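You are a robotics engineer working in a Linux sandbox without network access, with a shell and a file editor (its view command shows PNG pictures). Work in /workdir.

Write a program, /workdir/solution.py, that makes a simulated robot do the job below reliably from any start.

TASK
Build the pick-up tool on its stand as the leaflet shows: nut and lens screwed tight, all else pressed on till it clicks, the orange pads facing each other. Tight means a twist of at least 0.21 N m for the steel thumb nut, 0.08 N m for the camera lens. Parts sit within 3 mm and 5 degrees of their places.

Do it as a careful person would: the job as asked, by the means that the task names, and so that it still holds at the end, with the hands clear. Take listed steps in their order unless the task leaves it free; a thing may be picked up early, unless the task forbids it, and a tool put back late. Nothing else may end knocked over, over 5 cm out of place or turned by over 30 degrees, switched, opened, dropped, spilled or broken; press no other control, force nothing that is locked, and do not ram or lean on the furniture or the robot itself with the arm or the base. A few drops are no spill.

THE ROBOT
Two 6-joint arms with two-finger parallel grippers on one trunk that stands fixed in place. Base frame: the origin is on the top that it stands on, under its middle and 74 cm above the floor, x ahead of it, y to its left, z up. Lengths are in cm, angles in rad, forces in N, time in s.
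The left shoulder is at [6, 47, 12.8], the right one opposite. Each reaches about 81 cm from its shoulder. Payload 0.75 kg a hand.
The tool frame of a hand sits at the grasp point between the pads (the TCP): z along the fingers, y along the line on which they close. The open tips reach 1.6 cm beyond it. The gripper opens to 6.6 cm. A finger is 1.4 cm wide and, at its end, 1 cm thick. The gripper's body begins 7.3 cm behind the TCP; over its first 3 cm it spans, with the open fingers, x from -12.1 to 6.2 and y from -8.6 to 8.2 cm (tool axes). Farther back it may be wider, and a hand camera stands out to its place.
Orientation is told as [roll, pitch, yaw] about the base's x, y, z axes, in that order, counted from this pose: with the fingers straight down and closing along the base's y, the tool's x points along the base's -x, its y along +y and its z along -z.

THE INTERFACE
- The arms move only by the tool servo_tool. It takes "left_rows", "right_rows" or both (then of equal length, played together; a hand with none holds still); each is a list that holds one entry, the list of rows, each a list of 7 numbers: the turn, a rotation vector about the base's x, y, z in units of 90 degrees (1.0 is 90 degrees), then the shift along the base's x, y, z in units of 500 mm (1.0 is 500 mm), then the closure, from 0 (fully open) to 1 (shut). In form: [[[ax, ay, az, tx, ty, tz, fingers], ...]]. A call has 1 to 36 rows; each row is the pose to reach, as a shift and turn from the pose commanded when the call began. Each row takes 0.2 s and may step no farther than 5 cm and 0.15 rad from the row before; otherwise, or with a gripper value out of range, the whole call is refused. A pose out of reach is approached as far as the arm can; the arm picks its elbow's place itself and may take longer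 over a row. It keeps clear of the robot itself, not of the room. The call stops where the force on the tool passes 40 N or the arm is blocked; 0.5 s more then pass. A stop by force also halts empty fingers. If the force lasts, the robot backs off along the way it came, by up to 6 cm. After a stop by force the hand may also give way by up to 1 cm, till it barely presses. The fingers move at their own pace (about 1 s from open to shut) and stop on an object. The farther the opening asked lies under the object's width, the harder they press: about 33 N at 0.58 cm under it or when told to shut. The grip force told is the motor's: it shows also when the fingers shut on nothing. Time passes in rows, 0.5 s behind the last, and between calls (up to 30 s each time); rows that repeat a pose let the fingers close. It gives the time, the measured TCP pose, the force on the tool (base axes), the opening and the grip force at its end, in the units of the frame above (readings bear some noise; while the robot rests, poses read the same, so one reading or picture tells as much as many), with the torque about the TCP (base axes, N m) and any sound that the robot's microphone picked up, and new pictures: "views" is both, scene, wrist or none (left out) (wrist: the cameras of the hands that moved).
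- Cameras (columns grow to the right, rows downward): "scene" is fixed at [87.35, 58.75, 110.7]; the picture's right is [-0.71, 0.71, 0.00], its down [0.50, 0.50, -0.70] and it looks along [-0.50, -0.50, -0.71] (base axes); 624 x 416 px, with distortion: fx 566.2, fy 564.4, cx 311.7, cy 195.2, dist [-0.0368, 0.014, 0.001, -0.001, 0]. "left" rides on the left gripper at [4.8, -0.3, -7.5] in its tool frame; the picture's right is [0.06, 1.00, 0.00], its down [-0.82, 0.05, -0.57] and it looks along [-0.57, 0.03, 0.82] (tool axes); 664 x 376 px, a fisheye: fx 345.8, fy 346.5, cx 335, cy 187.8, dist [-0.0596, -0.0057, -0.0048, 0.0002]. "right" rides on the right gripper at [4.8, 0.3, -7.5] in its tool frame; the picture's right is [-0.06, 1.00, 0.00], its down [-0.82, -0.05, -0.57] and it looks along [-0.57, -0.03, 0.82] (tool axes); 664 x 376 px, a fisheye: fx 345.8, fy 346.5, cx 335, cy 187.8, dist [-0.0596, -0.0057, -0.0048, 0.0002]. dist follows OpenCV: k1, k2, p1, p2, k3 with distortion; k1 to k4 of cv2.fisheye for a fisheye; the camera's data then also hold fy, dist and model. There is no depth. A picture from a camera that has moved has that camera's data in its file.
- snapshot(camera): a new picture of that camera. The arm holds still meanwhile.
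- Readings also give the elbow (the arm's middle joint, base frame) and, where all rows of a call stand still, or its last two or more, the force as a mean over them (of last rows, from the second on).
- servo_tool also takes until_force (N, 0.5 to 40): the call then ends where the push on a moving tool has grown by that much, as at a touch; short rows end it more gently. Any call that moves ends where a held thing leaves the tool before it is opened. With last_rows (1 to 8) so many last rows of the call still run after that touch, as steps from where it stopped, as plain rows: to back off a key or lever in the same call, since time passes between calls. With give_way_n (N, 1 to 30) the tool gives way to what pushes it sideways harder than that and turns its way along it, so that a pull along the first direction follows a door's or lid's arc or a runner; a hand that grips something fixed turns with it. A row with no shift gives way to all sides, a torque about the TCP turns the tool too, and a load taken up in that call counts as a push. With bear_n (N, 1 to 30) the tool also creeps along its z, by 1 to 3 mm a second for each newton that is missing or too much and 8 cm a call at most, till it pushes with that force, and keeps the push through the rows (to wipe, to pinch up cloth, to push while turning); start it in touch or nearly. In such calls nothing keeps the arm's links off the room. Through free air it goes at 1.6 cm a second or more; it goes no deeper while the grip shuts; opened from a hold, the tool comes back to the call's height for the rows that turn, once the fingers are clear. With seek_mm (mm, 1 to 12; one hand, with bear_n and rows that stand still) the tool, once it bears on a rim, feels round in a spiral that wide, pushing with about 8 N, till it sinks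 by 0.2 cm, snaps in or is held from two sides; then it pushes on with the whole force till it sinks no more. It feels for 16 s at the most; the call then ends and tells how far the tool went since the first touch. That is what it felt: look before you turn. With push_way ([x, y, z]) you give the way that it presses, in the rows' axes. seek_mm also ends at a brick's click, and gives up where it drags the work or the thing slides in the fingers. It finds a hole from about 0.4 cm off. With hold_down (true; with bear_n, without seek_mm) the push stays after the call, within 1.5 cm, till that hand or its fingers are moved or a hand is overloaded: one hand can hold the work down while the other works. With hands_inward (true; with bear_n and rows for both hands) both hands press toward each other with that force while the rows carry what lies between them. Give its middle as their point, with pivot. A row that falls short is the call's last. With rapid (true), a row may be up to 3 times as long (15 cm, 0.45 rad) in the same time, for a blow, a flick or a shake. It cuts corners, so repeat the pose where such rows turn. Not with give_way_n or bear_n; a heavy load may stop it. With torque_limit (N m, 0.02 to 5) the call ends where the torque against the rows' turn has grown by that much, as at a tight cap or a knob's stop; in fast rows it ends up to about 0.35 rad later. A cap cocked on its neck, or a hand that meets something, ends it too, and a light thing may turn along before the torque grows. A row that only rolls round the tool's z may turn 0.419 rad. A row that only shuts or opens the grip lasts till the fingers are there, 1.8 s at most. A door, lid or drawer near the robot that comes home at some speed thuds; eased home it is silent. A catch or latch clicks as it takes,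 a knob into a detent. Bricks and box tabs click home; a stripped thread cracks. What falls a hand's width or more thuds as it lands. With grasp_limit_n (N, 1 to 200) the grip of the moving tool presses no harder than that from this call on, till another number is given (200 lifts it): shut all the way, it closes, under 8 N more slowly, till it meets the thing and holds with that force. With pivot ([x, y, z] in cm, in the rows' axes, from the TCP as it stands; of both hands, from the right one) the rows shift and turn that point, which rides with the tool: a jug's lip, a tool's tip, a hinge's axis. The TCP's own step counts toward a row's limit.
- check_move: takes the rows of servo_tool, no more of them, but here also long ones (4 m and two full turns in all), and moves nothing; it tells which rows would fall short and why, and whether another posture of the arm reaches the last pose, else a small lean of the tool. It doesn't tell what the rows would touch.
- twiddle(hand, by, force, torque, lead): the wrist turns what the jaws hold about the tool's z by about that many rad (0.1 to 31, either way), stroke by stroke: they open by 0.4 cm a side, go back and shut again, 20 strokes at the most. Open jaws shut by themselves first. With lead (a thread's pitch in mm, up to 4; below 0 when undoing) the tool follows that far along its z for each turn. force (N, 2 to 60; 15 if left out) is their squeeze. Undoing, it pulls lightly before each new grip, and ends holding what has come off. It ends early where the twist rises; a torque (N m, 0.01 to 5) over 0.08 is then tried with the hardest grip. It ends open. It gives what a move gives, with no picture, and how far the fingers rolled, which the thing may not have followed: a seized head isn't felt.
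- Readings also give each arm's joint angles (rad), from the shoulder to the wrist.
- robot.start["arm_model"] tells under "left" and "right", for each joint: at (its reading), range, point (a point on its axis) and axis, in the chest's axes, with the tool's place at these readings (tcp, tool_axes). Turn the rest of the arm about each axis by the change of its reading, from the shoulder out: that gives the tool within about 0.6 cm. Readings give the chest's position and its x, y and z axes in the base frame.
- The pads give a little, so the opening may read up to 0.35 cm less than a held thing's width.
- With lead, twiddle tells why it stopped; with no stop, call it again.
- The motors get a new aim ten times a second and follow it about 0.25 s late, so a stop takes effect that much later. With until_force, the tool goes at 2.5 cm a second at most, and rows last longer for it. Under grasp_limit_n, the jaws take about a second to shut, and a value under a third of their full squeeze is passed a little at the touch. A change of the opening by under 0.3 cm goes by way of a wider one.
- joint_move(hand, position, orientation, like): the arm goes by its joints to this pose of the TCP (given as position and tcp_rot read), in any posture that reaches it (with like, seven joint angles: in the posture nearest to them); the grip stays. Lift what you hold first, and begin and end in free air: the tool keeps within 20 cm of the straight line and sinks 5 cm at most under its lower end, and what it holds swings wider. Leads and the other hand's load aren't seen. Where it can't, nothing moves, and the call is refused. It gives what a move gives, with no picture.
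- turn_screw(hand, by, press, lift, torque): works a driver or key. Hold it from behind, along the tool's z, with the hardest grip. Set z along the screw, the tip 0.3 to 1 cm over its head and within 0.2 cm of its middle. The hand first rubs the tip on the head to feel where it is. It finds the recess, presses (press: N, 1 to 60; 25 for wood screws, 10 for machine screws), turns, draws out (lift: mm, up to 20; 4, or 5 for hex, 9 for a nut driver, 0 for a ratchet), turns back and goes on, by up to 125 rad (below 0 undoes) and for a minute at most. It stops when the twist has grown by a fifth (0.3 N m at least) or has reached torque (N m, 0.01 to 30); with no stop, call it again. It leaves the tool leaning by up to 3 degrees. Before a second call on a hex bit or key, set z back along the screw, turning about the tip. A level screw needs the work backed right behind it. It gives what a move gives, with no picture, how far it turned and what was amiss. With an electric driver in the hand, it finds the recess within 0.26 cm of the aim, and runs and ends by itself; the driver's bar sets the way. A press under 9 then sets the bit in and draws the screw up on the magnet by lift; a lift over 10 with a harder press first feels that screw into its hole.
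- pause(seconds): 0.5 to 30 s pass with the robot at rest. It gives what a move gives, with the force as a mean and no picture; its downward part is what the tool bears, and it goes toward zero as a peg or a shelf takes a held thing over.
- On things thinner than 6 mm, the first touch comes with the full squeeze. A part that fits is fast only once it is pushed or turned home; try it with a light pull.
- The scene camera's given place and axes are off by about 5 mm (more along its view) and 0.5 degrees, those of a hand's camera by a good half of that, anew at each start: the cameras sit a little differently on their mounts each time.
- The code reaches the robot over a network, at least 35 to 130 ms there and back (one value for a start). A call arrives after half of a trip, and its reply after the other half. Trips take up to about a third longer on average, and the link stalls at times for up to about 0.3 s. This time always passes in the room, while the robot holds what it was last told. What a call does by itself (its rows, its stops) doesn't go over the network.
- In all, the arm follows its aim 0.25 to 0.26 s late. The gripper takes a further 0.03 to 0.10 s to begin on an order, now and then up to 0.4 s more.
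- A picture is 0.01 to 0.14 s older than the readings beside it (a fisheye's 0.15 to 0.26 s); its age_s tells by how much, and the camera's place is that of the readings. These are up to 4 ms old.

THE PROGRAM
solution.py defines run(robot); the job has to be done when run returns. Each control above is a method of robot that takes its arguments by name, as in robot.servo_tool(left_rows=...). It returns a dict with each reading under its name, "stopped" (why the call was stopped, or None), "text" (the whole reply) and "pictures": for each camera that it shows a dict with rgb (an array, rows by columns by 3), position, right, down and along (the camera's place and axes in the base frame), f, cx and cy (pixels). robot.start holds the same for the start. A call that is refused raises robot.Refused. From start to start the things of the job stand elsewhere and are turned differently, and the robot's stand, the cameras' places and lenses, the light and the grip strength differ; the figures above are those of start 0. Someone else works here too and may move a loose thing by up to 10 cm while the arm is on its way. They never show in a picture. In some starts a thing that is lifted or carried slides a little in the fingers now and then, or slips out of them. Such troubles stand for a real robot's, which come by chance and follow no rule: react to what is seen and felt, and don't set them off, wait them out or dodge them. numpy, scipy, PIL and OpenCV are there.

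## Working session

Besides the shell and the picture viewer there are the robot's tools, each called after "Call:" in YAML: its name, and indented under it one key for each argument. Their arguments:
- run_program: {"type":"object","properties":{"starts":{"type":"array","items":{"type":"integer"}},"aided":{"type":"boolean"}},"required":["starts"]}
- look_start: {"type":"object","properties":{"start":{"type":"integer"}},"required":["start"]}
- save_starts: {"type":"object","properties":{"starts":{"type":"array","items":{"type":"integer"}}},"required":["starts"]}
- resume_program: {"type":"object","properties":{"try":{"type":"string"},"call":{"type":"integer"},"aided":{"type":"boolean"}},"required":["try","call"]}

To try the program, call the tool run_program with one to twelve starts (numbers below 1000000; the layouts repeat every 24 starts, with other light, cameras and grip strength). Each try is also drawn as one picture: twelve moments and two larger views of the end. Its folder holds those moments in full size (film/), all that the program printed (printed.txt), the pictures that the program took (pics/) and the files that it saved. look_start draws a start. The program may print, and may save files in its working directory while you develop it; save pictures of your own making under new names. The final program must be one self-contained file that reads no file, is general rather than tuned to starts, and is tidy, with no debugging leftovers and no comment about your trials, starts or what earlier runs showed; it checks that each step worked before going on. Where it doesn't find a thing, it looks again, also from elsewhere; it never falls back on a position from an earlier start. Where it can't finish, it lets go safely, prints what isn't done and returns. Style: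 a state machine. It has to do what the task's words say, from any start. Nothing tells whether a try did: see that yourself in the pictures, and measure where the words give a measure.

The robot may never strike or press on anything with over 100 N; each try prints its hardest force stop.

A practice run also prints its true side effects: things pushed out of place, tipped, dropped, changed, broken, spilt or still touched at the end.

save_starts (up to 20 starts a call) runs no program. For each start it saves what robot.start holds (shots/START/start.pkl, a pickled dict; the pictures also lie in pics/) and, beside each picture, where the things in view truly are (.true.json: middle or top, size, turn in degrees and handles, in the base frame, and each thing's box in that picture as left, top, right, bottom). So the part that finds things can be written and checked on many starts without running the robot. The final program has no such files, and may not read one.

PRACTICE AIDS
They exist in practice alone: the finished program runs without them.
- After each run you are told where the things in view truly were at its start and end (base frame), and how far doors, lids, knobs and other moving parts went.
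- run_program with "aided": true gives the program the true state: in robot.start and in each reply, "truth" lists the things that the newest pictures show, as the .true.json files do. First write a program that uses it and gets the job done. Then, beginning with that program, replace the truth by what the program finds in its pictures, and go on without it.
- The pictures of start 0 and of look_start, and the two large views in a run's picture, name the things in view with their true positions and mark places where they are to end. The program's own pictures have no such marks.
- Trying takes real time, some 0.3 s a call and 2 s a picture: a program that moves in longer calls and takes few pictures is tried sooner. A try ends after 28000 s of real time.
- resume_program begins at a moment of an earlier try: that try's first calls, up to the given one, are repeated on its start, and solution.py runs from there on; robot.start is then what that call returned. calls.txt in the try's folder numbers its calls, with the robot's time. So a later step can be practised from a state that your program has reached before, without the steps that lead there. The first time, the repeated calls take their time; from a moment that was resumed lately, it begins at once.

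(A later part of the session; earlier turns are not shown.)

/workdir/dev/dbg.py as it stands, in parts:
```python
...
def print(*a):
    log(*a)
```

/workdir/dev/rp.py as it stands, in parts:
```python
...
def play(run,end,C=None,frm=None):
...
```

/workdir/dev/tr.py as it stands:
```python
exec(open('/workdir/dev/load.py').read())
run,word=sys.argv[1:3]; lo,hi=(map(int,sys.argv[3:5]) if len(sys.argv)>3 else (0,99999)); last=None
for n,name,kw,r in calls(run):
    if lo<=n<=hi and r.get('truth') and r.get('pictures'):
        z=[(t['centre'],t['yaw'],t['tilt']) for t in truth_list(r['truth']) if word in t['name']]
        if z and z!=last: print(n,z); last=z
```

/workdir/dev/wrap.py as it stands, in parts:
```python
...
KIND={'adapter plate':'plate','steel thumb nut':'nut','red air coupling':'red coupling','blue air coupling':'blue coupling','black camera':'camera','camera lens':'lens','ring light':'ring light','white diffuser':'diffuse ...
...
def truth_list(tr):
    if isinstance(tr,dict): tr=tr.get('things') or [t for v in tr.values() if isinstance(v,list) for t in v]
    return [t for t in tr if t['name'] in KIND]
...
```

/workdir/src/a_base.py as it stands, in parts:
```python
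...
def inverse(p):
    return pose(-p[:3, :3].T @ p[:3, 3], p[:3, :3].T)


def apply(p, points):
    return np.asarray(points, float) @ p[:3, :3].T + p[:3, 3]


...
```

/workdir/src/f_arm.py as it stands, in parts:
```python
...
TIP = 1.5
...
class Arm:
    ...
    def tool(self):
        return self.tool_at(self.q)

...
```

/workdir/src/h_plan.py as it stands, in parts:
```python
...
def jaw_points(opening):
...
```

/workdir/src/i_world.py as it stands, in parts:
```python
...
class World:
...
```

View /workdir/v/m.png

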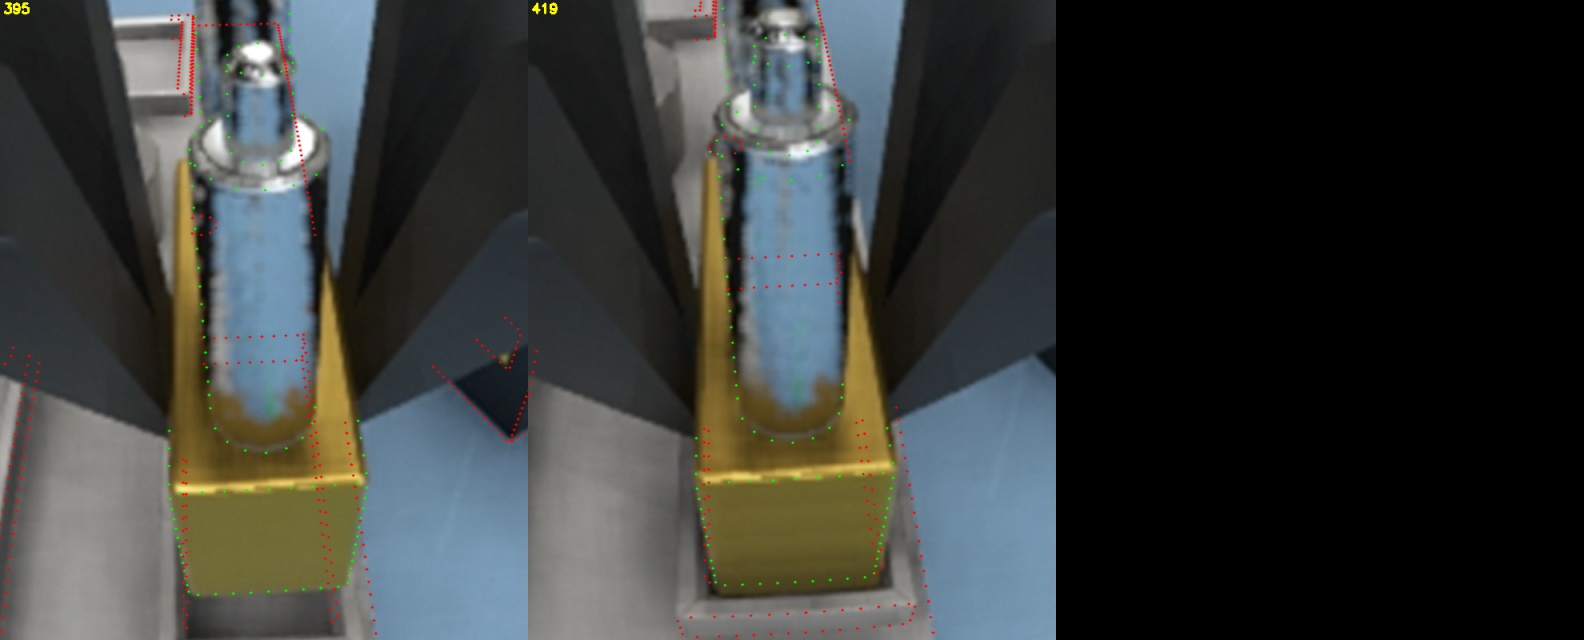

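```bash
cd /workdir; cat src/b_models.py; cat dev/rp.py; grep -h "== state.*vacuum\|vacuum block does not\|CHECK vacuum" runs/05[01]_start*/log.txt | cut -c1-150
```

```text
TABLE_COLOUR = np.array([110.0, 140.0, 170.0])
COLOURS = {  # side, top
    "alu": ((90, 91, 92), (172, 173, 176)),
    "grey": ((70, 72, 75), (119, 122, 123)),
    "steel": ((70, 84, 98), (178, 180, 180)),
    "matt steel": ((72, 77, 82), (178, 178, 174)),
    "stand": ((45, 53, 63), (75, 85, 100)),
    "black": ((28, 33, 38), (52, 55, 57)),
    "white": ((140, 148, 153), (215, 223, 234)),
    "red": ((115, 38, 41), (175, 68, 66)),
    "blue": ((33, 65, 135), (66, 108, 192)),
    "green": ((35, 90, 52), (70, 153, 92)),
    "orange": ((165, 85, 40), (190, 118, 66)),
    "brass": ((80, 78, 45), (168, 142, 68)),
    "yellow": ((138, 133, 36), (175, 170, 75)),
    "glass": ((62, 67, 110), (62, 67, 110)),
    "slate": ((58, 73, 93), (128, 136, 148)),
    "socket": ((33, 34, 35), (68, 70, 71)),
    "hole": ((50, 50, 53), (50, 50, 53)),
}
MATERIALS = list(COLOURS)
FACE_COLOURS = np.array(list(COLOURS.values()), float)


def blend(colours, light):
    return colours[:, 0] + light[:, None] * (colours[:, 1] - colours[:, 0])


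def both(make):
    return make(-1) + make(1)


def coupling(colour):
    return disc("steel", 1.39, 0, 1.44) + disc(colour, 1.39, 1.44, 2.5) + disc("hole", 0.56, 2.5, 2.51)


def nipple(colour, x):
    return disc(colour, 1.76, 0.8, 0.82, x, -3.8) + disc("brass", 0.6, 0.8, 1.7, x, -3.8)


STAND_TOP = 4.3
MODELS = {
    "stand": (box("stand", 16.3, 9.0, 0, 0.8) + disc("stand", 4.7, 0.8, 3.45) + disc("steel", 6.2, 3.45, STAND_TOP)
              + disc("steel", 0.6, STAND_TOP, 7.96) + disc("steel", 0.44, STAND_TOP, 5.55, 0, 2.6)
              + box("yellow", 7.0, 1.25, 0.8, 0.81, 0, -3.6)
              + both(lambda s: box("stand", 0.95, 7.95, 0.8, STAND_TOP, 7.2 * s)
                     + box("stand", 2.0, 1.8, 0, 0.35, 9.15 * s))),
    "plate": (box("alu", 19, 9.6, 0, 0.8) + disc("alu", 3.8, 0.8, 2.4) + disc("hole", 0.66, 2.4, 2.41)
              + disc("hole", 0.6, 0.8, 0.81, 0, 2.6) + nipple("red", -2.6) + nipple("blue", 0.8)
              + rim("alu", 4.7, 4.7, 0.3, 0.8, 1.4, -6.6) + rim("alu", 5.9, 3.3, 0.3, 0.8, 1.4, 6.2, -1.8)
              + rim("alu", 5.7, 2.5, 0.3, 0.8, 1.4, 6.2, 3.3)),
    "nut": disc("matt steel", 1.6, 0, 0.7) + disc("matt steel", 2.75, 0.7, 1.9) + disc("hole", 0.64, 1.9, 1.91),
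    "blue coupling": coupling("blue"),
    "red coupling": coupling("red"),
    "vacuum block": (box("brass", 5, 1.8, 0, 2.33)
                     + both(lambda s: disc("steel", 1.0, 2.33, 5.39, 1.6 * s) + disc("steel", 0.44, 5.39, 6.1, 1.6 * s))),
    "gripper body": (box("slate", 5.2, 2.6, 0, 4.0)
                     + both(lambda s: rim("socket", 1.64, 2.04, 0.28, 4.0, 4.8, 1.6 * s)
                            + box("black", 3.8, 0.02, 2.2, 2.8, 0, 1.3 * s))),
    "camera": (box("black", 4, 4, 0, 4.42) + disc("steel", 3.42, 4.42, 5.0, bore=2.58)
               + both(lambda s: box("yellow", 2.65, 0.02, 1.94, 3.17, 0, 2 * s)
                      + box("yellow", 0.02, 2.65, 1.94, 3.17, 2 * s))),
    "lens": (disc("black", 2.5, 0, 0.83) + disc("black", 3.87, 0.83, 2.09) + disc("black", 3.35, 2.09, 3.3)
             + disc("black", 3.35, 3.3, 3.6, bore=2.84) + disc("glass", 2.84, 3.3, 3.31)),
    "cup": disc("green", 1.3, 0, 1.14) + disc("green", 1.48, 1.14, 1.8) + disc("green", 1.78, 1.8, 1.9),
    "finger": box("steel", 0.98, 1.38, 0, 4.4) + box("orange", 0.31, 1.38, 2.87, 4.4, 0.645),
    "ring light": (disc("black", 5.78, 0, 0.94, bore=3.5) + disc("black", 5.1, 0.94, 1.6, bore=3.5)
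                   + disc("yellow", 4.65, 1.6, 1.61, bore=3.96)),
    "diffuser": disc("white", 5.77, 0, 0.75, bore=5.3) + disc("white", 5.77, 0.75, 1.1, bore=3.15),
    "rest": box("grey", 9, 4, 0, 0.45) + both(lambda s: rim("grey", 1.8, 2.25, 0.3, 0.45, 1.4, 2.15 * s)),
    "pole": disc("alu", 11.5, 0, 4.5) + disc("black", 9.5, 4.5, 12) + disc("slate", 6, 12, 90),
    "arm base": disc("black", 20, 0, 1.5) + disc("black", 14, 1.5, 17),
}
SHAPES = {kind: Shape(pieces) for kind, pieces in MODELS.items()}
# replay: runs the real Job code from a saved state on the recorded replies
if 'Job' not in globals(): exec(open('/workdir/dev/load.py').read())
cv2.setNumThreads(1)
class Done(BaseException): pass
class Rep:
    class Refused(Exception): pass
    def __init__(s,C,n,end): s.C={c[0]:c for c in C}; s.n=n; s.end=end; s.truth=None; s.start=C[0][3]
    def __getattr__(s,name):
        def call(**kw):
            n=s.n+1
            if name=='check_move':
                if n in s.C and s.C[n][1]==name: s.n=n; return s.C[n][3]
                return {'text':'every row is in reach'}
            while n<=s.end and (n not in s.C or s.C[n][1]=='check_move'): n+=1
            if n>s.end or s.C[n][1]!=name: raise Done(f'{n} {name} vs {s.C.get(n,(0,0))[1]}')
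            s.n=n; r=s.C[n][3]
            if r.get('pictures'): s.rgb=list(r['pictures'].values())[0]['rgb']; s.truth=r.get('truth')
            return r
        return call
_look=Arm.look
def look(a):
    v=_look(a); v.rgb=a.robot.rgb; v.n=a.robot.n; return v
Arm.look=look
def states(run): return sorted(int(f.split('state')[-1][:-4]) for f in glob.glob(f'/workdir/runs/{run}/state*.pkl'))
def play(run,end,C=None,frm=None):
    n=max(k for k in states(run) if k<(frm or end)); j=job_of(run,n); R=Rep(C or calls(run),n,end)
    while R.C.get(R.n+1,(0,0))[1]=='check_move': R.n+=1
    for o in j.cell.arms+[j.cell]: o.robot=R
    j.cell.allowed=lambda *a:True
    try: j.run(State.CHOOSE)
    except Done as e: j.why=str(e)
    return j,R
[406 606s] == state400 real 1055s vacuum block [ 32. -28.] r c7.1 w1.80 65/-0>90/-0 (6s)
[435 649s] CHECK vacuum block SEARCH sup0.64 [ 0.3  0.2 -0.2 -0.4 -0.4 -0.1] true [16.1, -12.1] z5.1 yaw-90.0 tilt0
[345 529s] == state339 real 911s vacuum block [26. -6.] r c6.5 w1.80 96/0>91/-0 (6s)
[373 571s] CHECK vacuum block SEARCH sup0.72 [ 0.3 -0.2  0.1 -0.5  0.2  0. ] true [16.1, -7.2] z5.1 yaw91.0 tilt0
[330 550s] == state324 real 1027s vacuum block [25.  4.] r c6.5 w1.80 162/0>90/0 (7s)
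[358 596s] CHECK vacuum block SEARCH sup0.73 [-0.3  0.2 -0.1  0.4 -0.2 -0.1] true [16.1, -12.2] z5.1 yaw90.0 tilt0
[521 847s] == state515 real 1500s vacuum block [23.  6.] r c6.5 w1.80 129/0>90/0 (5s)
[548 892s] CHECK vacuum block SEARCH sup0.74 [ 0.3 -0.2  0.1 -0.5  0.4  0.1] true [16.1, -12.3] z5.1 yaw90.0 tilt0
[454 734s] == state450 real 1197s vacuum block [ 27. -13.] r c6.5 w1.80 -63/-0>91/0 (2s)
[482 779s] CHECK vacuum block SEARCH sup0.68 [-0.3  0.2  0.2  0.4 -0.1  0.1] true [16.0, -12.2] z5.1 yaw-89.0 tilt0
[442 716s] == state438 real 1316s vacuum block [36. -2.] r c6.8 w1.80 132/0>89/0 (3s)
[466 753s] == state462 real 1373s vacuum block [36. -2.] r c7.4 w1.80 -48/-12>89/-12 (3s)
[492 794s] == state486 real 1428s vacuum block [36. -2.] l c8.6 w1.80 -48/-12>-91/-12 (7s)
[524 841s] CHECK vacuum block SEARCH sup0.64 [-0.8 -0.2 -0.9  0.3 -0.  -0.5] true [16.0, -12.2] z5.1 yaw-90.0 tilt0
[340 543s] == state336 real 987s vacuum block [ 31. -27.] r c6.5 w1.80 -63/-0>90/0 (2s)
[369 590s] CHECK vacuum block SEARCH sup0.73 [-0.3  0.1  0.2  0.4 -0.1 -0.1] true [16.1, -12.2] z5.1 yaw90.0 tilt0
[320 526s] == state314 real 917s vacuum block [ 23. -22.] r c6.5 w1.80 58/-0>91/0 (7s)
[347 561s] == state343 real 966s vacuum block [ 23. -23.] r c9.4 w5.00 148/0>1/-0 (2s)
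[377 611s] CHECK vacuum block SEARCH sup0.68 [ 0.   0.4  0.2  0.  -0.6  0.4] true [16.0, -2.1] z5.1 yaw91.0 tilt0
[361 535s] == state357 real 951s vacuum block [ 28. -42.] r c6.5 w1.80 74/0>90/0 (2s)
[390 580s] CHECK vacuum block SEARCH sup0.72 [ 0.2 -0.4  0.3 -0.4  0.3  0.2] true [16.1, -12.2] z5.1 yaw-90.0 tilt0
[306 494s] == state302 real 848s vacuum block [23. -4.] r c7.6 w1.80 68/12>90/12 (3s)
[333 539s] CHECK vacuum block SEARCH sup0.66 [ 0.  -0.3  0.3 -0.1  0.3 -0.1] true [16.1, -12.3] z5.1 yaw-90.0 tilt0
[359 605s] == state353 real 1076s vacuum block [  1. -11.] r c13.5 w5.00 -54/12>-179/12 (7s)
[389 660s] CHECK vacuum block SEARCH sup0.68 [ 0.  -0.5 -0.1  0.2  0.6  0.2] true [16.0, -12.1] z5.1 yaw91.0 tilt0
[644 888s] == state638 real 1584s vacuum block [25. 10.] l c6.5 w1.80 -100/0>-89/-0 (8s)
[678 936s] CHECK vacuum block SEARCH sup0.67 [-0.8 -0.5 -0.9  0.4  0.2 -0.2] true [16.0, -2.2] z5.1 yaw90.0 tilt0
[308 499s] == state302 real 877s vacuum block [ 25. -13.] r c6.5 w1.80 85/0>91/0 (7s)
[337 542s] CHECK vacuum block SEARCH sup0.62 [ 0.3  0.2 -0.5 -0.4 -0.3 -0.2] true [16.1, -7.2] z5.1 yaw-90.0 tilt0
[329 506s] == state325 real 907s vacuum block [ 26. -19.] r c6.5 w1.80 104/0>91/-0 (2s)
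[357 550s] CHECK vacuum block SEARCH sup0.75 [ 0.4 -0.3  0.1 -0.5  0.2  0.3] true [16.0, -12.2] z5.1 yaw90.0 tilt0
[393 589s] == state389 real 1109s vacuum block [22. 16.] l c6.5 w1.80 31/-0>-90/-0 (3s)
[423 634s] CHECK vacuum block SEARCH sup0.69 [ 0.2 -0.   0.4 -0.3  0.  -0.1] true [19.1, 7.2] z5.1 yaw90.0 tilt0
[298 488s] == state294 real 881s vacuum block [ 25. -53.] r c6.5 w1.80 67/0>90/-0 (2s)
[328 537s] CHECK vacuum block SEARCH sup0.68 [ 0.3  0.2 -0.2 -0.3 -0.4 -0.1] true [16.1, -12.2] z5.1 yaw90.0 tilt0
[343 529s] == state337 real 953s vacuum block [23.  6.] r c6.5 w1.80 129/0>90/0 (7s)
[371 573s] CHECK vacuum block SEARCH sup0.73 [ 0.1 -0.3 -0.  -0.1  0.2  0.3] true [16.1, -12.3] z5.1 yaw90.0 tilt0
[279 462s] == state275 real 809s vacuum block [16. 14.] l c6.5 w1.80 -11/0>-90/0 (2s)
[308 512s] CHECK vacuum block SEARCH sup0.68 [ 0.4  0.2 -0.3 -0.6 -0.5 -0.1] true [19.0, 7.2] z5.1 yaw90.0 tilt0
[495 750s] == state491 real 1362s vacuum block [ 9. 20.] l c7.3 w1.80 -70/0>-90/0 (2s)
[523 794s] CHECK vacuum block SEARCH sup0.63 [-0.4 -0.3 -0.6  0.3  0.6 -0.1] true [14.1, 12.2] z5.1 yaw-90.0 tilt0
[319 525s] == state315 real 947s vacuum block [31. -5.] r c6.5 w1.80 113/0>90/0 (2s)
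[352 575s] CHECK vacuum block SEARCH sup0.58 [ 0.2  0.2 -0.2 -0.3 -0.3  0.1] true [16.1, -7.2] z5.1 yaw91.0 tilt0
[380 594s] == state374 real 1026s vacuum block [ 35. -29.] r c7.9 w1.80 -58/-12>91/-12 (6s)
[419 651s] Trouble: the vacuum block does not go in.
[447 686s] Trouble: the vacuum block does not go in.
[477 723s] Trouble: the vacuum block does not go in.
[509 762s] Trouble: the vacuum block does not go in.
[536 795s] Trouble: the vacuum block does not go in.
[566 838s] == state562 real 1482s vacuum block [ 35. -29.] r c8.2 w1.80 123/12>91/12 (4s)
[602 891s] Trouble: the vacuum block does not go in.
[636 932s] Trouble: the vacuum block does not go in.
[663 966s] Trouble: the vacuum block does not go in.
[685 993s] Trouble: the vacuum block does not go in.
[713 1027s] Trouble: the vacuum block does not go in.
[743 1064s] == state739 real 1850s vacuum block [ 35. -29.] r c10.9 w1.80 -57/-12>91/-12 (2s)
[771 1115s] CHECK vacuum block SEARCH sup0.70 [-0.5  0.3 -0.4  0.4 -0.1 -0. ] true [16.0, -12.2] z5.1 yaw-90.0 tilt0
[657 705s] == state653 real 1287s vacuum block [25.  9.] l c6.5 w1.80 -100/0>-90/-0 (2s)
[689 754s] CHECK vacuum block SEARCH sup0.72 [-0.6  0.4 -0.5  0.3 -0.6 -0.1] true [15.9, -2.1] z5.1 yaw90.0 tilt0
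[388 597s] == state384 real 1040s vacuum block [ 39. -29.] r c10.6 w5.00 -128/12>-180/12 (2s)
[418 654s] CHECK vacuum block SEARCH sup0.64 [-0.   0.6 -0.  -0.3 -0.6  0.1] true [16.1, -12.3] z5.1 yaw-90.0 tilt0
[366 537s] == state362 real 964s vacuum block [ 26. -31.] r c6.5 w1.80 -64/-0>89/-0 (2s)
[394 583s] CHECK vacuum block SEARCH sup0.74 [-0.3  0.4  0.2  0.6 -0.2  0. ] true [16.0, -12.2] z5.1 yaw89.0 tilt0
```

```bash
cd /workdir; cat > dev/z2.py <<'EOF'
exec(open('/workdir/dev/rp.py').read())
run=sys.argv[1]; ns=[int(a) for a in sys.argv[2:]]
_obs=World.observe
def obs(s,a,loose=()):
    sh=_obs(s,a,loose); v=sh.view
    if a.held:
        P=apply(inverse(a.held.at),jaw_points(round(a.opening,1))); 
        tr=[t for t in truth_list(a.robot.truth or []) if KIND[t['name']]==a.held.kind]
        W=apply(a.tool,jaw_points(round(a.opening,1)))
        print(v.n,a.held.kind,'lowest jaw in part %.2f'%P[:,2].min(),'tip centre',apply(inverse(a.held.at),Z*TIP),'world lowest %.2f'%W[:,2].min(),'believed foot',(a.tool@a.held.at)[:3,3],[(t['centre'],t['foot_top_z']) for t in tr],'open',a.opening)
    return sh
World.observe=obs
for n in ns:
    j,R=play(run,n); print(j.why)
EOF
timeout 560 python3 dev/z2.py 051_start231 420 603 770 2>&1 | tail -22;  timeout 200 python3 dev/z2.py 051_start227 340 | tail -5
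```

```text
390 vacuum block lowest jaw in part 0.69 tip centre [-0.1   0.04  0.88] world lowest 3.73 believed foot [ 34.7  -29.49   3.05] [([34.5, -30.1, 6.0], [3.0, 9.1])] open 1.69
393 vacuum block lowest jaw in part 0.70 tip centre [-0.09  0.03  0.89] world lowest 9.59 believed foot [ 15.71 -11.45   8.88] [([16.0, -11.9, 11.9], [8.8, 15.0])] open 1.69
395 vacuum block lowest jaw in part 0.71 tip centre [-0.09  0.03  0.9 ] world lowest 7.41 believed foot [ 15.74 -11.64   6.76] [([16.0, -12.2, 9.8], [6.6, 12.9])] open 1.69
419 vacuum block lowest jaw in part 0.67 tip centre [0.01 0.04 0.86] world lowest 5.82 believed foot [ 15.7  -11.45   5.14] [([16.0, -12.0, 8.3], [5.1, 11.4])] open 1.71
Trouble: the vacuum block does not go in.
421 servo_tool vs servo_tool
576 vacuum block lowest jaw in part 0.81 tip centre [-0.15 -0.01  0.97] world lowest 3.69 believed foot [ 34.58 -29.46   2.88] [([34.5, -30.2, 6.0], [2.9, 9.1])] open 1.73
579 vacuum block lowest jaw in part 0.80 tip centre [-0.16 -0.01  0.96] world lowest 9.42 believed foot [ 15.59 -11.66   8.62] [([15.9, -12.2, 11.8], [8.7, 14.9])] open 1.73
581 vacuum block lowest jaw in part 0.80 tip centre [-0.16 -0.    0.96] world lowest 7.76 believed foot [ 15.89 -11.37   6.96] [([16.1, -12.1, 10.1], [6.9, 13.2])] open 1.73
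602 vacuum block lowest jaw in part 0.80 tip centre [-0.16 -0.    0.96] world lowest 5.84 believed foot [ 15.71 -11.59   5.05] [([16.0, -12.0, 8.3], [5.1, 11.5])] open 1.7
Trouble: the vacuum block does not go in.
604 servo_tool vs servo_tool
753 vacuum block lowest jaw in part 0.96 tip centre [-0.22  0.02  1.15] world lowest 3.82 believed foot [ 34.72 -29.53   2.87] [([34.5, -30.2, 5.8], [2.8, 8.9])] open 1.71
756 vacuum block lowest jaw in part 1.65 tip centre [-0.2   0.01  1.82] world lowest 10.08 believed foot [ 16.09 -11.2    8.48] [([16.4, -11.9, 11.5], [8.3, 14.7])] open 1.71
758 vacuum block lowest jaw in part 1.65 tip centre [-0.19  0.01  1.81] world lowest 8.18 believed foot [ 15.66 -11.62   6.59] [([15.9, -12.2, 9.6], [6.5, 12.8])] open 1.71
771 servo_tool vs servo_tool
322 gripper body lowest jaw in part 1.85 tip centre [0.06 0.02 1.85] world lowest 4.79 believed foot [27.84 38.1   2.96] [([28.1, 37.9, 4.9], [2.9, 7.0])] open 2.52
325 gripper body lowest jaw in part 1.84 tip centre [0.06 0.03 1.85] world lowest 9.22 believed foot [23.48  7.02  7.4 ] [([23.6, 6.9, 9.4], [7.3, 11.4])] open 2.52
327 gripper body lowest jaw in part 1.84 tip centre [0.06 0.03 1.85] world lowest 8.93 believed foot [24.6   7.09  7.17] [([24.7, 7.0, 9.1], [7.0, 11.3])] open 2.52
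341 servo_tool vs servo_tool
```

```bash
cd /workdir; grep -n "ring light" runs/051_start213/log.txt | grep -v " see " | head -30 | cut -c1-200
```

```text
204:[721 1065s] == state715 real 1723s ring light [20. 44.] l c8.1 w5.78 -1/12>1/12 (10s)
206:[724 1069s]  merit ring light 1.19
208:[727 1073s]  merit ring light 1.15
211:[733 1082s] Trouble: the ring light slipped out of the left hand.
217:[751 1099s] == state747 real 1777s ring light [21. 41.] l c7.2 w5.78 -28/0>-29/-0 (5s)
219:[754 1105s]  merit ring light 1.21
221:[757 1109s]  merit ring light 1.14
224:[763 1118s] Trouble: the ring light slipped out of the left hand.
230:[781 1136s] == state777 real 1825s ring light [23. 34.] l c7.1 w5.78 75/0>-14/-0 (6s)
232:[784 1145s]  merit ring light 1.23
234:[787 1149s]  merit ring light 1.22
236:[790 1155s] Trouble: the ring light slipped out of the left hand.
242:[808 1172s] == state804 real 1878s ring light [22. 34.] l c7.1 w5.78 -135/0>-29/-0 (8s)
244:[811 1184s]  merit ring light 1.21
246:[814 1188s]  merit ring light 1.17
249:[820 1197s] Trouble: the ring light slipped out of the left hand.
255:[838 1215s] == state834 real 1932s ring light [23. 34.] l c7.1 w5.78 30/0>-14/-0 (6s)
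257:[841 1223s]  merit ring light 1.22
259:[844 1227s]  merit ring light 1.19
267:[875 1268s] CHECK ring light PRESS sup0.64 [ 0.3 -0.1  4.6  0.2  0.8 -0.2] true [12.7, 5.6] z12.0 yaw-115.0 tilt1
271:[890 1288s] CHECK ring light SEARCH sup0.70 [ 0.2 -0.5  0.2  0.6  0.8 -0.2] true [12.7, 5.5] z11.5 yaw-115.0 tilt0
```

```bash
cd /workdir; dev/lg 051_start213 721 850 200; cat dev/t30.py; python3 dev/t30.py 051_start213 727 734 | cut -c1-250; python3 dev/t30.py 051_start213 757 764 | cut -c1-250;  python3 dev/t30.py 051_start213 787 791 | cut -c1-250; python3 dev/t30.py 051_start213 814 821 | cut -c1-250; python3 dev/tr.py 051_start213 ring 720 860
```

```text
[721 1065s] == state715 real 1723s ring light [20. 44.] l c8.1 w5.78 -1/12>1/12 (10s)
[724 1069s]  merit ring light 1.19
[727 1073s]  merit ring light 1.15
[733 1082s]   !  stopped in row 8 (left hand): the held thing left the tool
[733 1082s] Trouble: the ring light slipped out of the left hand.
[739 1091s]  hints ring1.25(21,41,0.1,t1)
[747 1099s]  inspected>1.07 ring1.23(21,41,0.0,t1) ring1.13(21,41,1.5,t177)
[751 1099s] == state747 real 1777s ring light [21. 41.] l c7.2 w5.78 -28/0>-29/-0 (5s)
[754 1105s]  merit ring light 1.21
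[757 1109s]  merit ring light 1.14
[763 1118s]   !  stopped in row 10 (left hand): the held thing left the tool
[763 1118s] Trouble: the ring light slipped out of the left hand.
[769 1128s]  hints ring1.25(23,34,-0.0,t1)
[777 1136s]  inspected>1.07 ring1.23(23,34,-0.0,t1) ring1.11(23,34,1.6,t179)
[781 1136s] == state777 real 1825s ring light [23. 34.] l c7.1 w5.78 75/0>-14/-0 (6s)
[784 1145s]  merit ring light 1.23
[787 1149s]  merit ring light 1.22
[790 1155s]   !  stopped in row 5 (left hand): the held thing left the tool
[790 1155s] Trouble: the ring light slipped out of the left hand.
[796 1163s]  hints ring1.19(22,34,-0.0,t1)
[804 1172s]  inspected>1.07 ring1.24(22,34,-0.0,t0) ring1.12(22,34,1.5,t177)
[808 1172s] == state804 real 1878s ring light [22. 34.] l c7.1 w5.78 -135/0>-29/-0 (8s)
[811 1184s]  merit ring light 1.21
[814 1188s]  merit ring light 1.17
[820 1197s]   !  stopped in row 7 (left hand): the held thing left the tool
[820 1197s] Trouble: the ring light slipped out of the left hand.
[826 1206s]  hints ring1.22(23,34,0.1,t0)
[834 1215s]  inspected>1.07 ring1.21(23,34,-0.0,t0) ring1.09(23,34,1.6,t179)
[838 1215s] == state834 real 1932s ring light [23. 34.] l c7.1 w5.78 30/0>-14/-0 (6s)
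[841 1223s]  merit ring light 1.22
[844 1227s]  merit ring light 1.19
exec(open('/workdir/dev/load.py').read())
def show(run,lo,hi):
    for n,name,kw,r in calls(run)[lo:hi+1]:
        h='left' if 'left_rows' in kw else 'right' if 'right_rows' in kw else None
        if not h or name!='servo_tool': print(n,name); continue
        rows=np.array(kw[h+'_rows'][0]); print(n,h[0],f"t{r['t']:.1f}",len(rows),(rows[-1,3:6]*500).round(1),(rows[-1,:3]*90).round(1),round(rows[-1,6],2),{k:v for k,v in kw.items() if 'rows' not in k and k!='views'},r[h+'_position'],np.degrees(r[h+'_tcp_rot']).round(1),'F',r[h+'_wrist_force'],r[h+'_gripper_width'],r[h+'_grasp_force'],r.get('heard') or '',(r['stopped'] or '')[:50])
if __name__=='__main__': show(sys.argv[1],int(sys.argv[2]),int(sys.argv[3]))
727 l t1073.0 1 [0. 0. 0.] [0. 0. 0.] 0.0 {} [20.25, 43.59, 4.02] [ 0.8 11.9  0.6] F [0.9, 0.7, 3.6] 6.62 0.1  
728 l t1075.9 10 [ -0.3  -0.7 -22.2] [-0.3  0.2  0.3] 0.0 {} [20.23, 43.49, 1.81] [ 0.9 11.9  1.1] F [0.8, 1.8, 3.4] 6.62 0.1  
729 l t1077.4 1 [0. 0. 0.] [0. 0. 0.] 1.0 {'grasp_limit_n': 200} [20.21, 43.45, 1.82] [ 0.6 12.   1. ] F [-0.6, 0.0, 5.4] 5.66 32.8  
730 l t1079.0 5 [ 4.1  0.3 35. ] [ 0.1 -1.4  0.3] 1.0 {} [20.01, 43.58, 4.84] [ 0.8 11.7  0.8] F [-0.3, 1.1, -6.9] 5.66 33.0  
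731 l t1079.7 1 [0. 0. 0.] [0. 0. 0.] 1.0 {} [20.03, 43.58, 4.85] [ 0.8 11.7  0.8] F [1.6, -0.1, -5.9] 5.66 33.1  
732 check_move
733 l t1082.4 20 [ -78.8 -383.7  124.4] [-0.4  1.   2. ] 1.0 {} [24.85, 34.74, 13.24] [ 1.7 10.8  2.9] F [6.0, -4.3, 0.6] 0.01 21.9  stopped in row 8 (left hand): the held thing left 
734 l t1084.2 1 [0. 0. 0.] [0. 0. 0.] 0.83 {'grasp_limit_n': 200} [24.85, 34.75, 13.19] [ 1.7 10.6  2.8] F [3.1, 1.0, 1.4] 1.1 0.0  
757 l t1108.6 1 [0. 0. 0.] [0. 0. 0.] 0.0 {} [20.9, 41.28, 3.95] [  0.2   0.5 -26.3] F [1.1, 0.2, 3.4] 6.59 0.1  
758 l t1111.5 10 [  0.4   1.  -21.5] [0.1 0.1 0.1] 0.0 {} [20.96, 41.29, 1.76] [  0.2   0.5 -26.2] F [0.9, -0.3, 4.5] 6.59 0.1  
759 l t1113.0 1 [0. 0. 0.] [0. 0. 0.] 1.0 {'grasp_limit_n': 200} [20.94, 41.33, 1.72] [  0.2   0.6 -26.2] F [5.3, -1.9, 1.5] 5.69 32.5  
760 l t1114.7 5 [ 4.3 -1.4 35.6] [-0.4 -1.3  0.1] 1.0 {} [20.87, 41.37, 4.82] [  0.2   0.6 -26.2] F [0.5, -0.4, -6.6] 5.69 32.7  
761 l t1115.4 1 [0. 0. 0.] [0. 0. 0.] 1.0 {} [20.89, 41.37, 4.83] [  0.2   0.6 -26.2] F [-0.6, -1.4, -5.8] 5.69 33.1  
762 check_move
763 l t1118.4 19 [ -93.5 -362.8  118.6] [-0.3 -0.3 -0.7] 1.0 {} [24.77, 27.13, 14.82] [  1.    0.3 -25.8] F [5.6, -6.5, 1.2] 0.0 22.7  stopped in row 10 (left hand): the held thing left
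764 l t1120.2 1 [0. 0. 0.] [0. 0. 0.] 0.83 {'grasp_limit_n': 200} [24.75, 27.15, 14.78] [  0.9   0.3 -25.9] F [1.2, -1.5, 0.5] 1.11 0.1  
787 l t1148.8 1 [0. 0. 0.] [0. 0. 0.] 0.0 {} [23.01, 33.71, 3.88] [ 0.  -0.5 77.4] F [-0.2, -1.9, 3.9] 6.58 0.1  
788 l t1151.6 10 [ -1.4  -1.3 -21. ] [ 0.4 -0.2 -0.4] 0.0 {} [22.94, 33.68, 1.82] [-0.2 -1.  76.9] F [2.0, 0.6, 4.7] 6.58 0.1  
789 l t1153.1 1 [0. 0. 0.] [0. 0. 0.] 1.0 {'grasp_limit_n': 200} [22.89, 33.71, 1.81] [-0.1 -1.1 77. ] F [2.5, -0.2, 4.8] 5.5 33.0  
790 l t1155.3 5 [ 2.9 -4.  36.4] [-1.1 -0.9 -0.5] 1.0 {} [22.75, 33.66, 4.88] [-0.1 -0.7 76.4] F [-1.5, 2.3, 0.1] 0.0 23.3  stopped in row 5 (left hand): the held thing left 
791 l t1156.3 1 [0. 0. 0.] [0. 0. 0.] 0.83 {'grasp_limit_n': 200} [22.83, 33.61, 4.89] [-0.3 -0.6 76.4] F [4.1, -3.4, 0.4] 1.1 0.1  
814 l t1187.5 1 [0. 0. 0.] [0. 0. 0.] 0.0 {} [22.24, 34.0, 3.98] [   0.     0.7 -132.8] F [0.2, -0.8, 3.9] 6.57 0.0  
815 l t1190.4 10 [  1.1   0.6 -21.6] [ 0.3 -0.1  0.1] 0.0 {} [22.45, 34.09, 1.84] [  -0.3    1.1 -132.9] F [1.0, -0.7, 3.7] 6.57 0.1  
816 l t1191.9 1 [0. 0. 0.] [0. 0. 0.] 1.0 {'grasp_limit_n': 200} [22.37, 34.16, 1.77] [  -0.3    1.1 -132.4] F [3.3, -1.1, 3.9] 5.51 32.7  
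817 l t1193.5 5 [ 2.8 -3.5 35.7] [-1.1 -0.9 -0.2] 1.0 {} [22.24, 34.21, 4.78] [  -0.2    1.  -132.6] F [0.9, -0.1, -6.8] 5.51 33.3  
818 l t1194.3 1 [0. 0. 0.] [0. 0. 0.] 1.0 {} [22.25, 34.19, 4.79] [  -0.1    1.  -132.6] F [-1.3, -0.7, -6.6] 5.51 33.2  
819 check_move
820 l t1196.8 22 [-102.2 -286.3  126.1] [ -1.4   3.8 105.4] 1.0 {} [23.28, 28.82, 11.91] [  -0.9    0.6 -112.6] F [5.7, -6.6, 1.3] 0.0 25.5  stopped in row 7 (left hand): the held thing left 
821 l t1198.6 1 [0. 0. 0.] [0. 0. 0.] 0.83 {'grasp_limit_n': 200} [23.24, 28.85, 11.88] [  -0.9    0.5 -112.7] F [-0.6, -0.6, -0.1] 1.12 0.1  
724 [([20.0, 43.5, 0.8], -60.0, 0)]
731 [([19.8, 43.5, 3.8], -60.0, 0)]
739 [([20.9, 41.3, 0.8], -60.0, 0)]
761 [([20.9, 41.3, 3.9], -60.0, 0)]
769 [([22.9, 33.7, 0.8], -61.0, 0)]
796 [([22.2, 34.0, 0.8], -57.0, 0)]
818 [([22.1, 34.1, 3.8], -57.0, 0)]
826 [([22.6, 33.9, 0.8], -65.0, 0)]
848 [([22.5, 34.0, 3.8], -65.0, 0)]
852 [([12.9, 5.2, 16.0], -113.0, 1)]
854 [([12.8, 5.6, 15.0], -112.0, 5)]
```

```bash
cd /workdir; grep -H "slipped" runs/04[5-9]_start*/log.txt runs/05*_start*/log.txt | sed 's/runs\///; s/\/log.txt//; s/Trouble: the//; s/slipped out of the//' | awk '{printf "%s; ", $0}' | cut -c1-4000; echo; timeout 500 python3 dev/z2.py 051_start213 732 762 819 856 2>&1 | grep ring
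```

```text
045_start74:[111 201s]  nut  right hand.; 045_start77:[137 186s]  plate  left hand.; 048_start154:[966 1215s]  lens  left hand.; 049_start174:[365 579s]  gripper body  right hand.; 049_start188:[774 1165s]  finger  right hand.; 050_start202:[329 544s]  vacuum block  right hand.; 051_start213:[733 1082s]  ring light  left hand.; 051_start213:[763 1118s]  ring light  left hand.; 051_start213:[790 1155s]  ring light  left hand.; 051_start213:[820 1197s]  ring light  left hand.; 

731 ring light lowest jaw in part 0.14 tip centre [-0.14 -0.01  0.3 ] world lowest 3.21 believed foot [19.84 43.6   3.06] [([19.8, 43.5, 3.8], [3.0, 4.7])] open 5.66
761 ring light lowest jaw in part 0.15 tip centre [-0.06  0.02  0.16] world lowest 3.30 believed foot [20.91 41.36  3.15] [([20.9, 41.3, 3.9], [3.1, 4.7])] open 5.69
818 ring light lowest jaw in part 0.20 tip centre [0.14 0.17 0.22] world lowest 3.27 believed foot [22.12 34.07  3.05] [([22.1, 34.1, 3.8], [3.0, 4.6])] open 5.51
848 ring light lowest jaw in part 0.30 tip centre [0.02 0.   0.31] world lowest 3.33 believed foot [22.55 34.03  3.03] [([22.5, 34.0, 3.8], [3.0, 4.6])] open 5.67
852 ring light lowest jaw in part 0.29 tip centre [0.03 0.01 0.3 ] world lowest 15.52 believed foot [12.98  5.18 15.27] [([12.9, 5.2, 16.0], [15.2, 16.9])] open 5.72
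854 ring light lowest jaw in part 0.29 tip centre [0.03 0.01 0.3 ] world lowest 14.24 believed foot [12.92  5.46 14.27] [([12.8, 5.6, 15.0], [13.9, 16.2])] open 5.72
```

```bash
cd /workdir; cat dev/pic.py; python3 dev/pic.py 051_start213 731 761 818 848
```

```text
import sys
exec(open('/workdir/dev/load.py').read())
C=calls(sys.argv[1]); ns=[int(a) for a in sys.argv[2:]]
ims=[]
for n in ns:
    while not C[n][3].get('pictures'): n+=1
    r=C[n][3]; ims.append((n,np.ascontiguousarray(list(r['pictures'].values())[0]['rgb'][::-1,::-1,::-1])))
mont([i for _,i in ims],2,'/workdir/v/m.png',1,[n for n,_ in ims])
```

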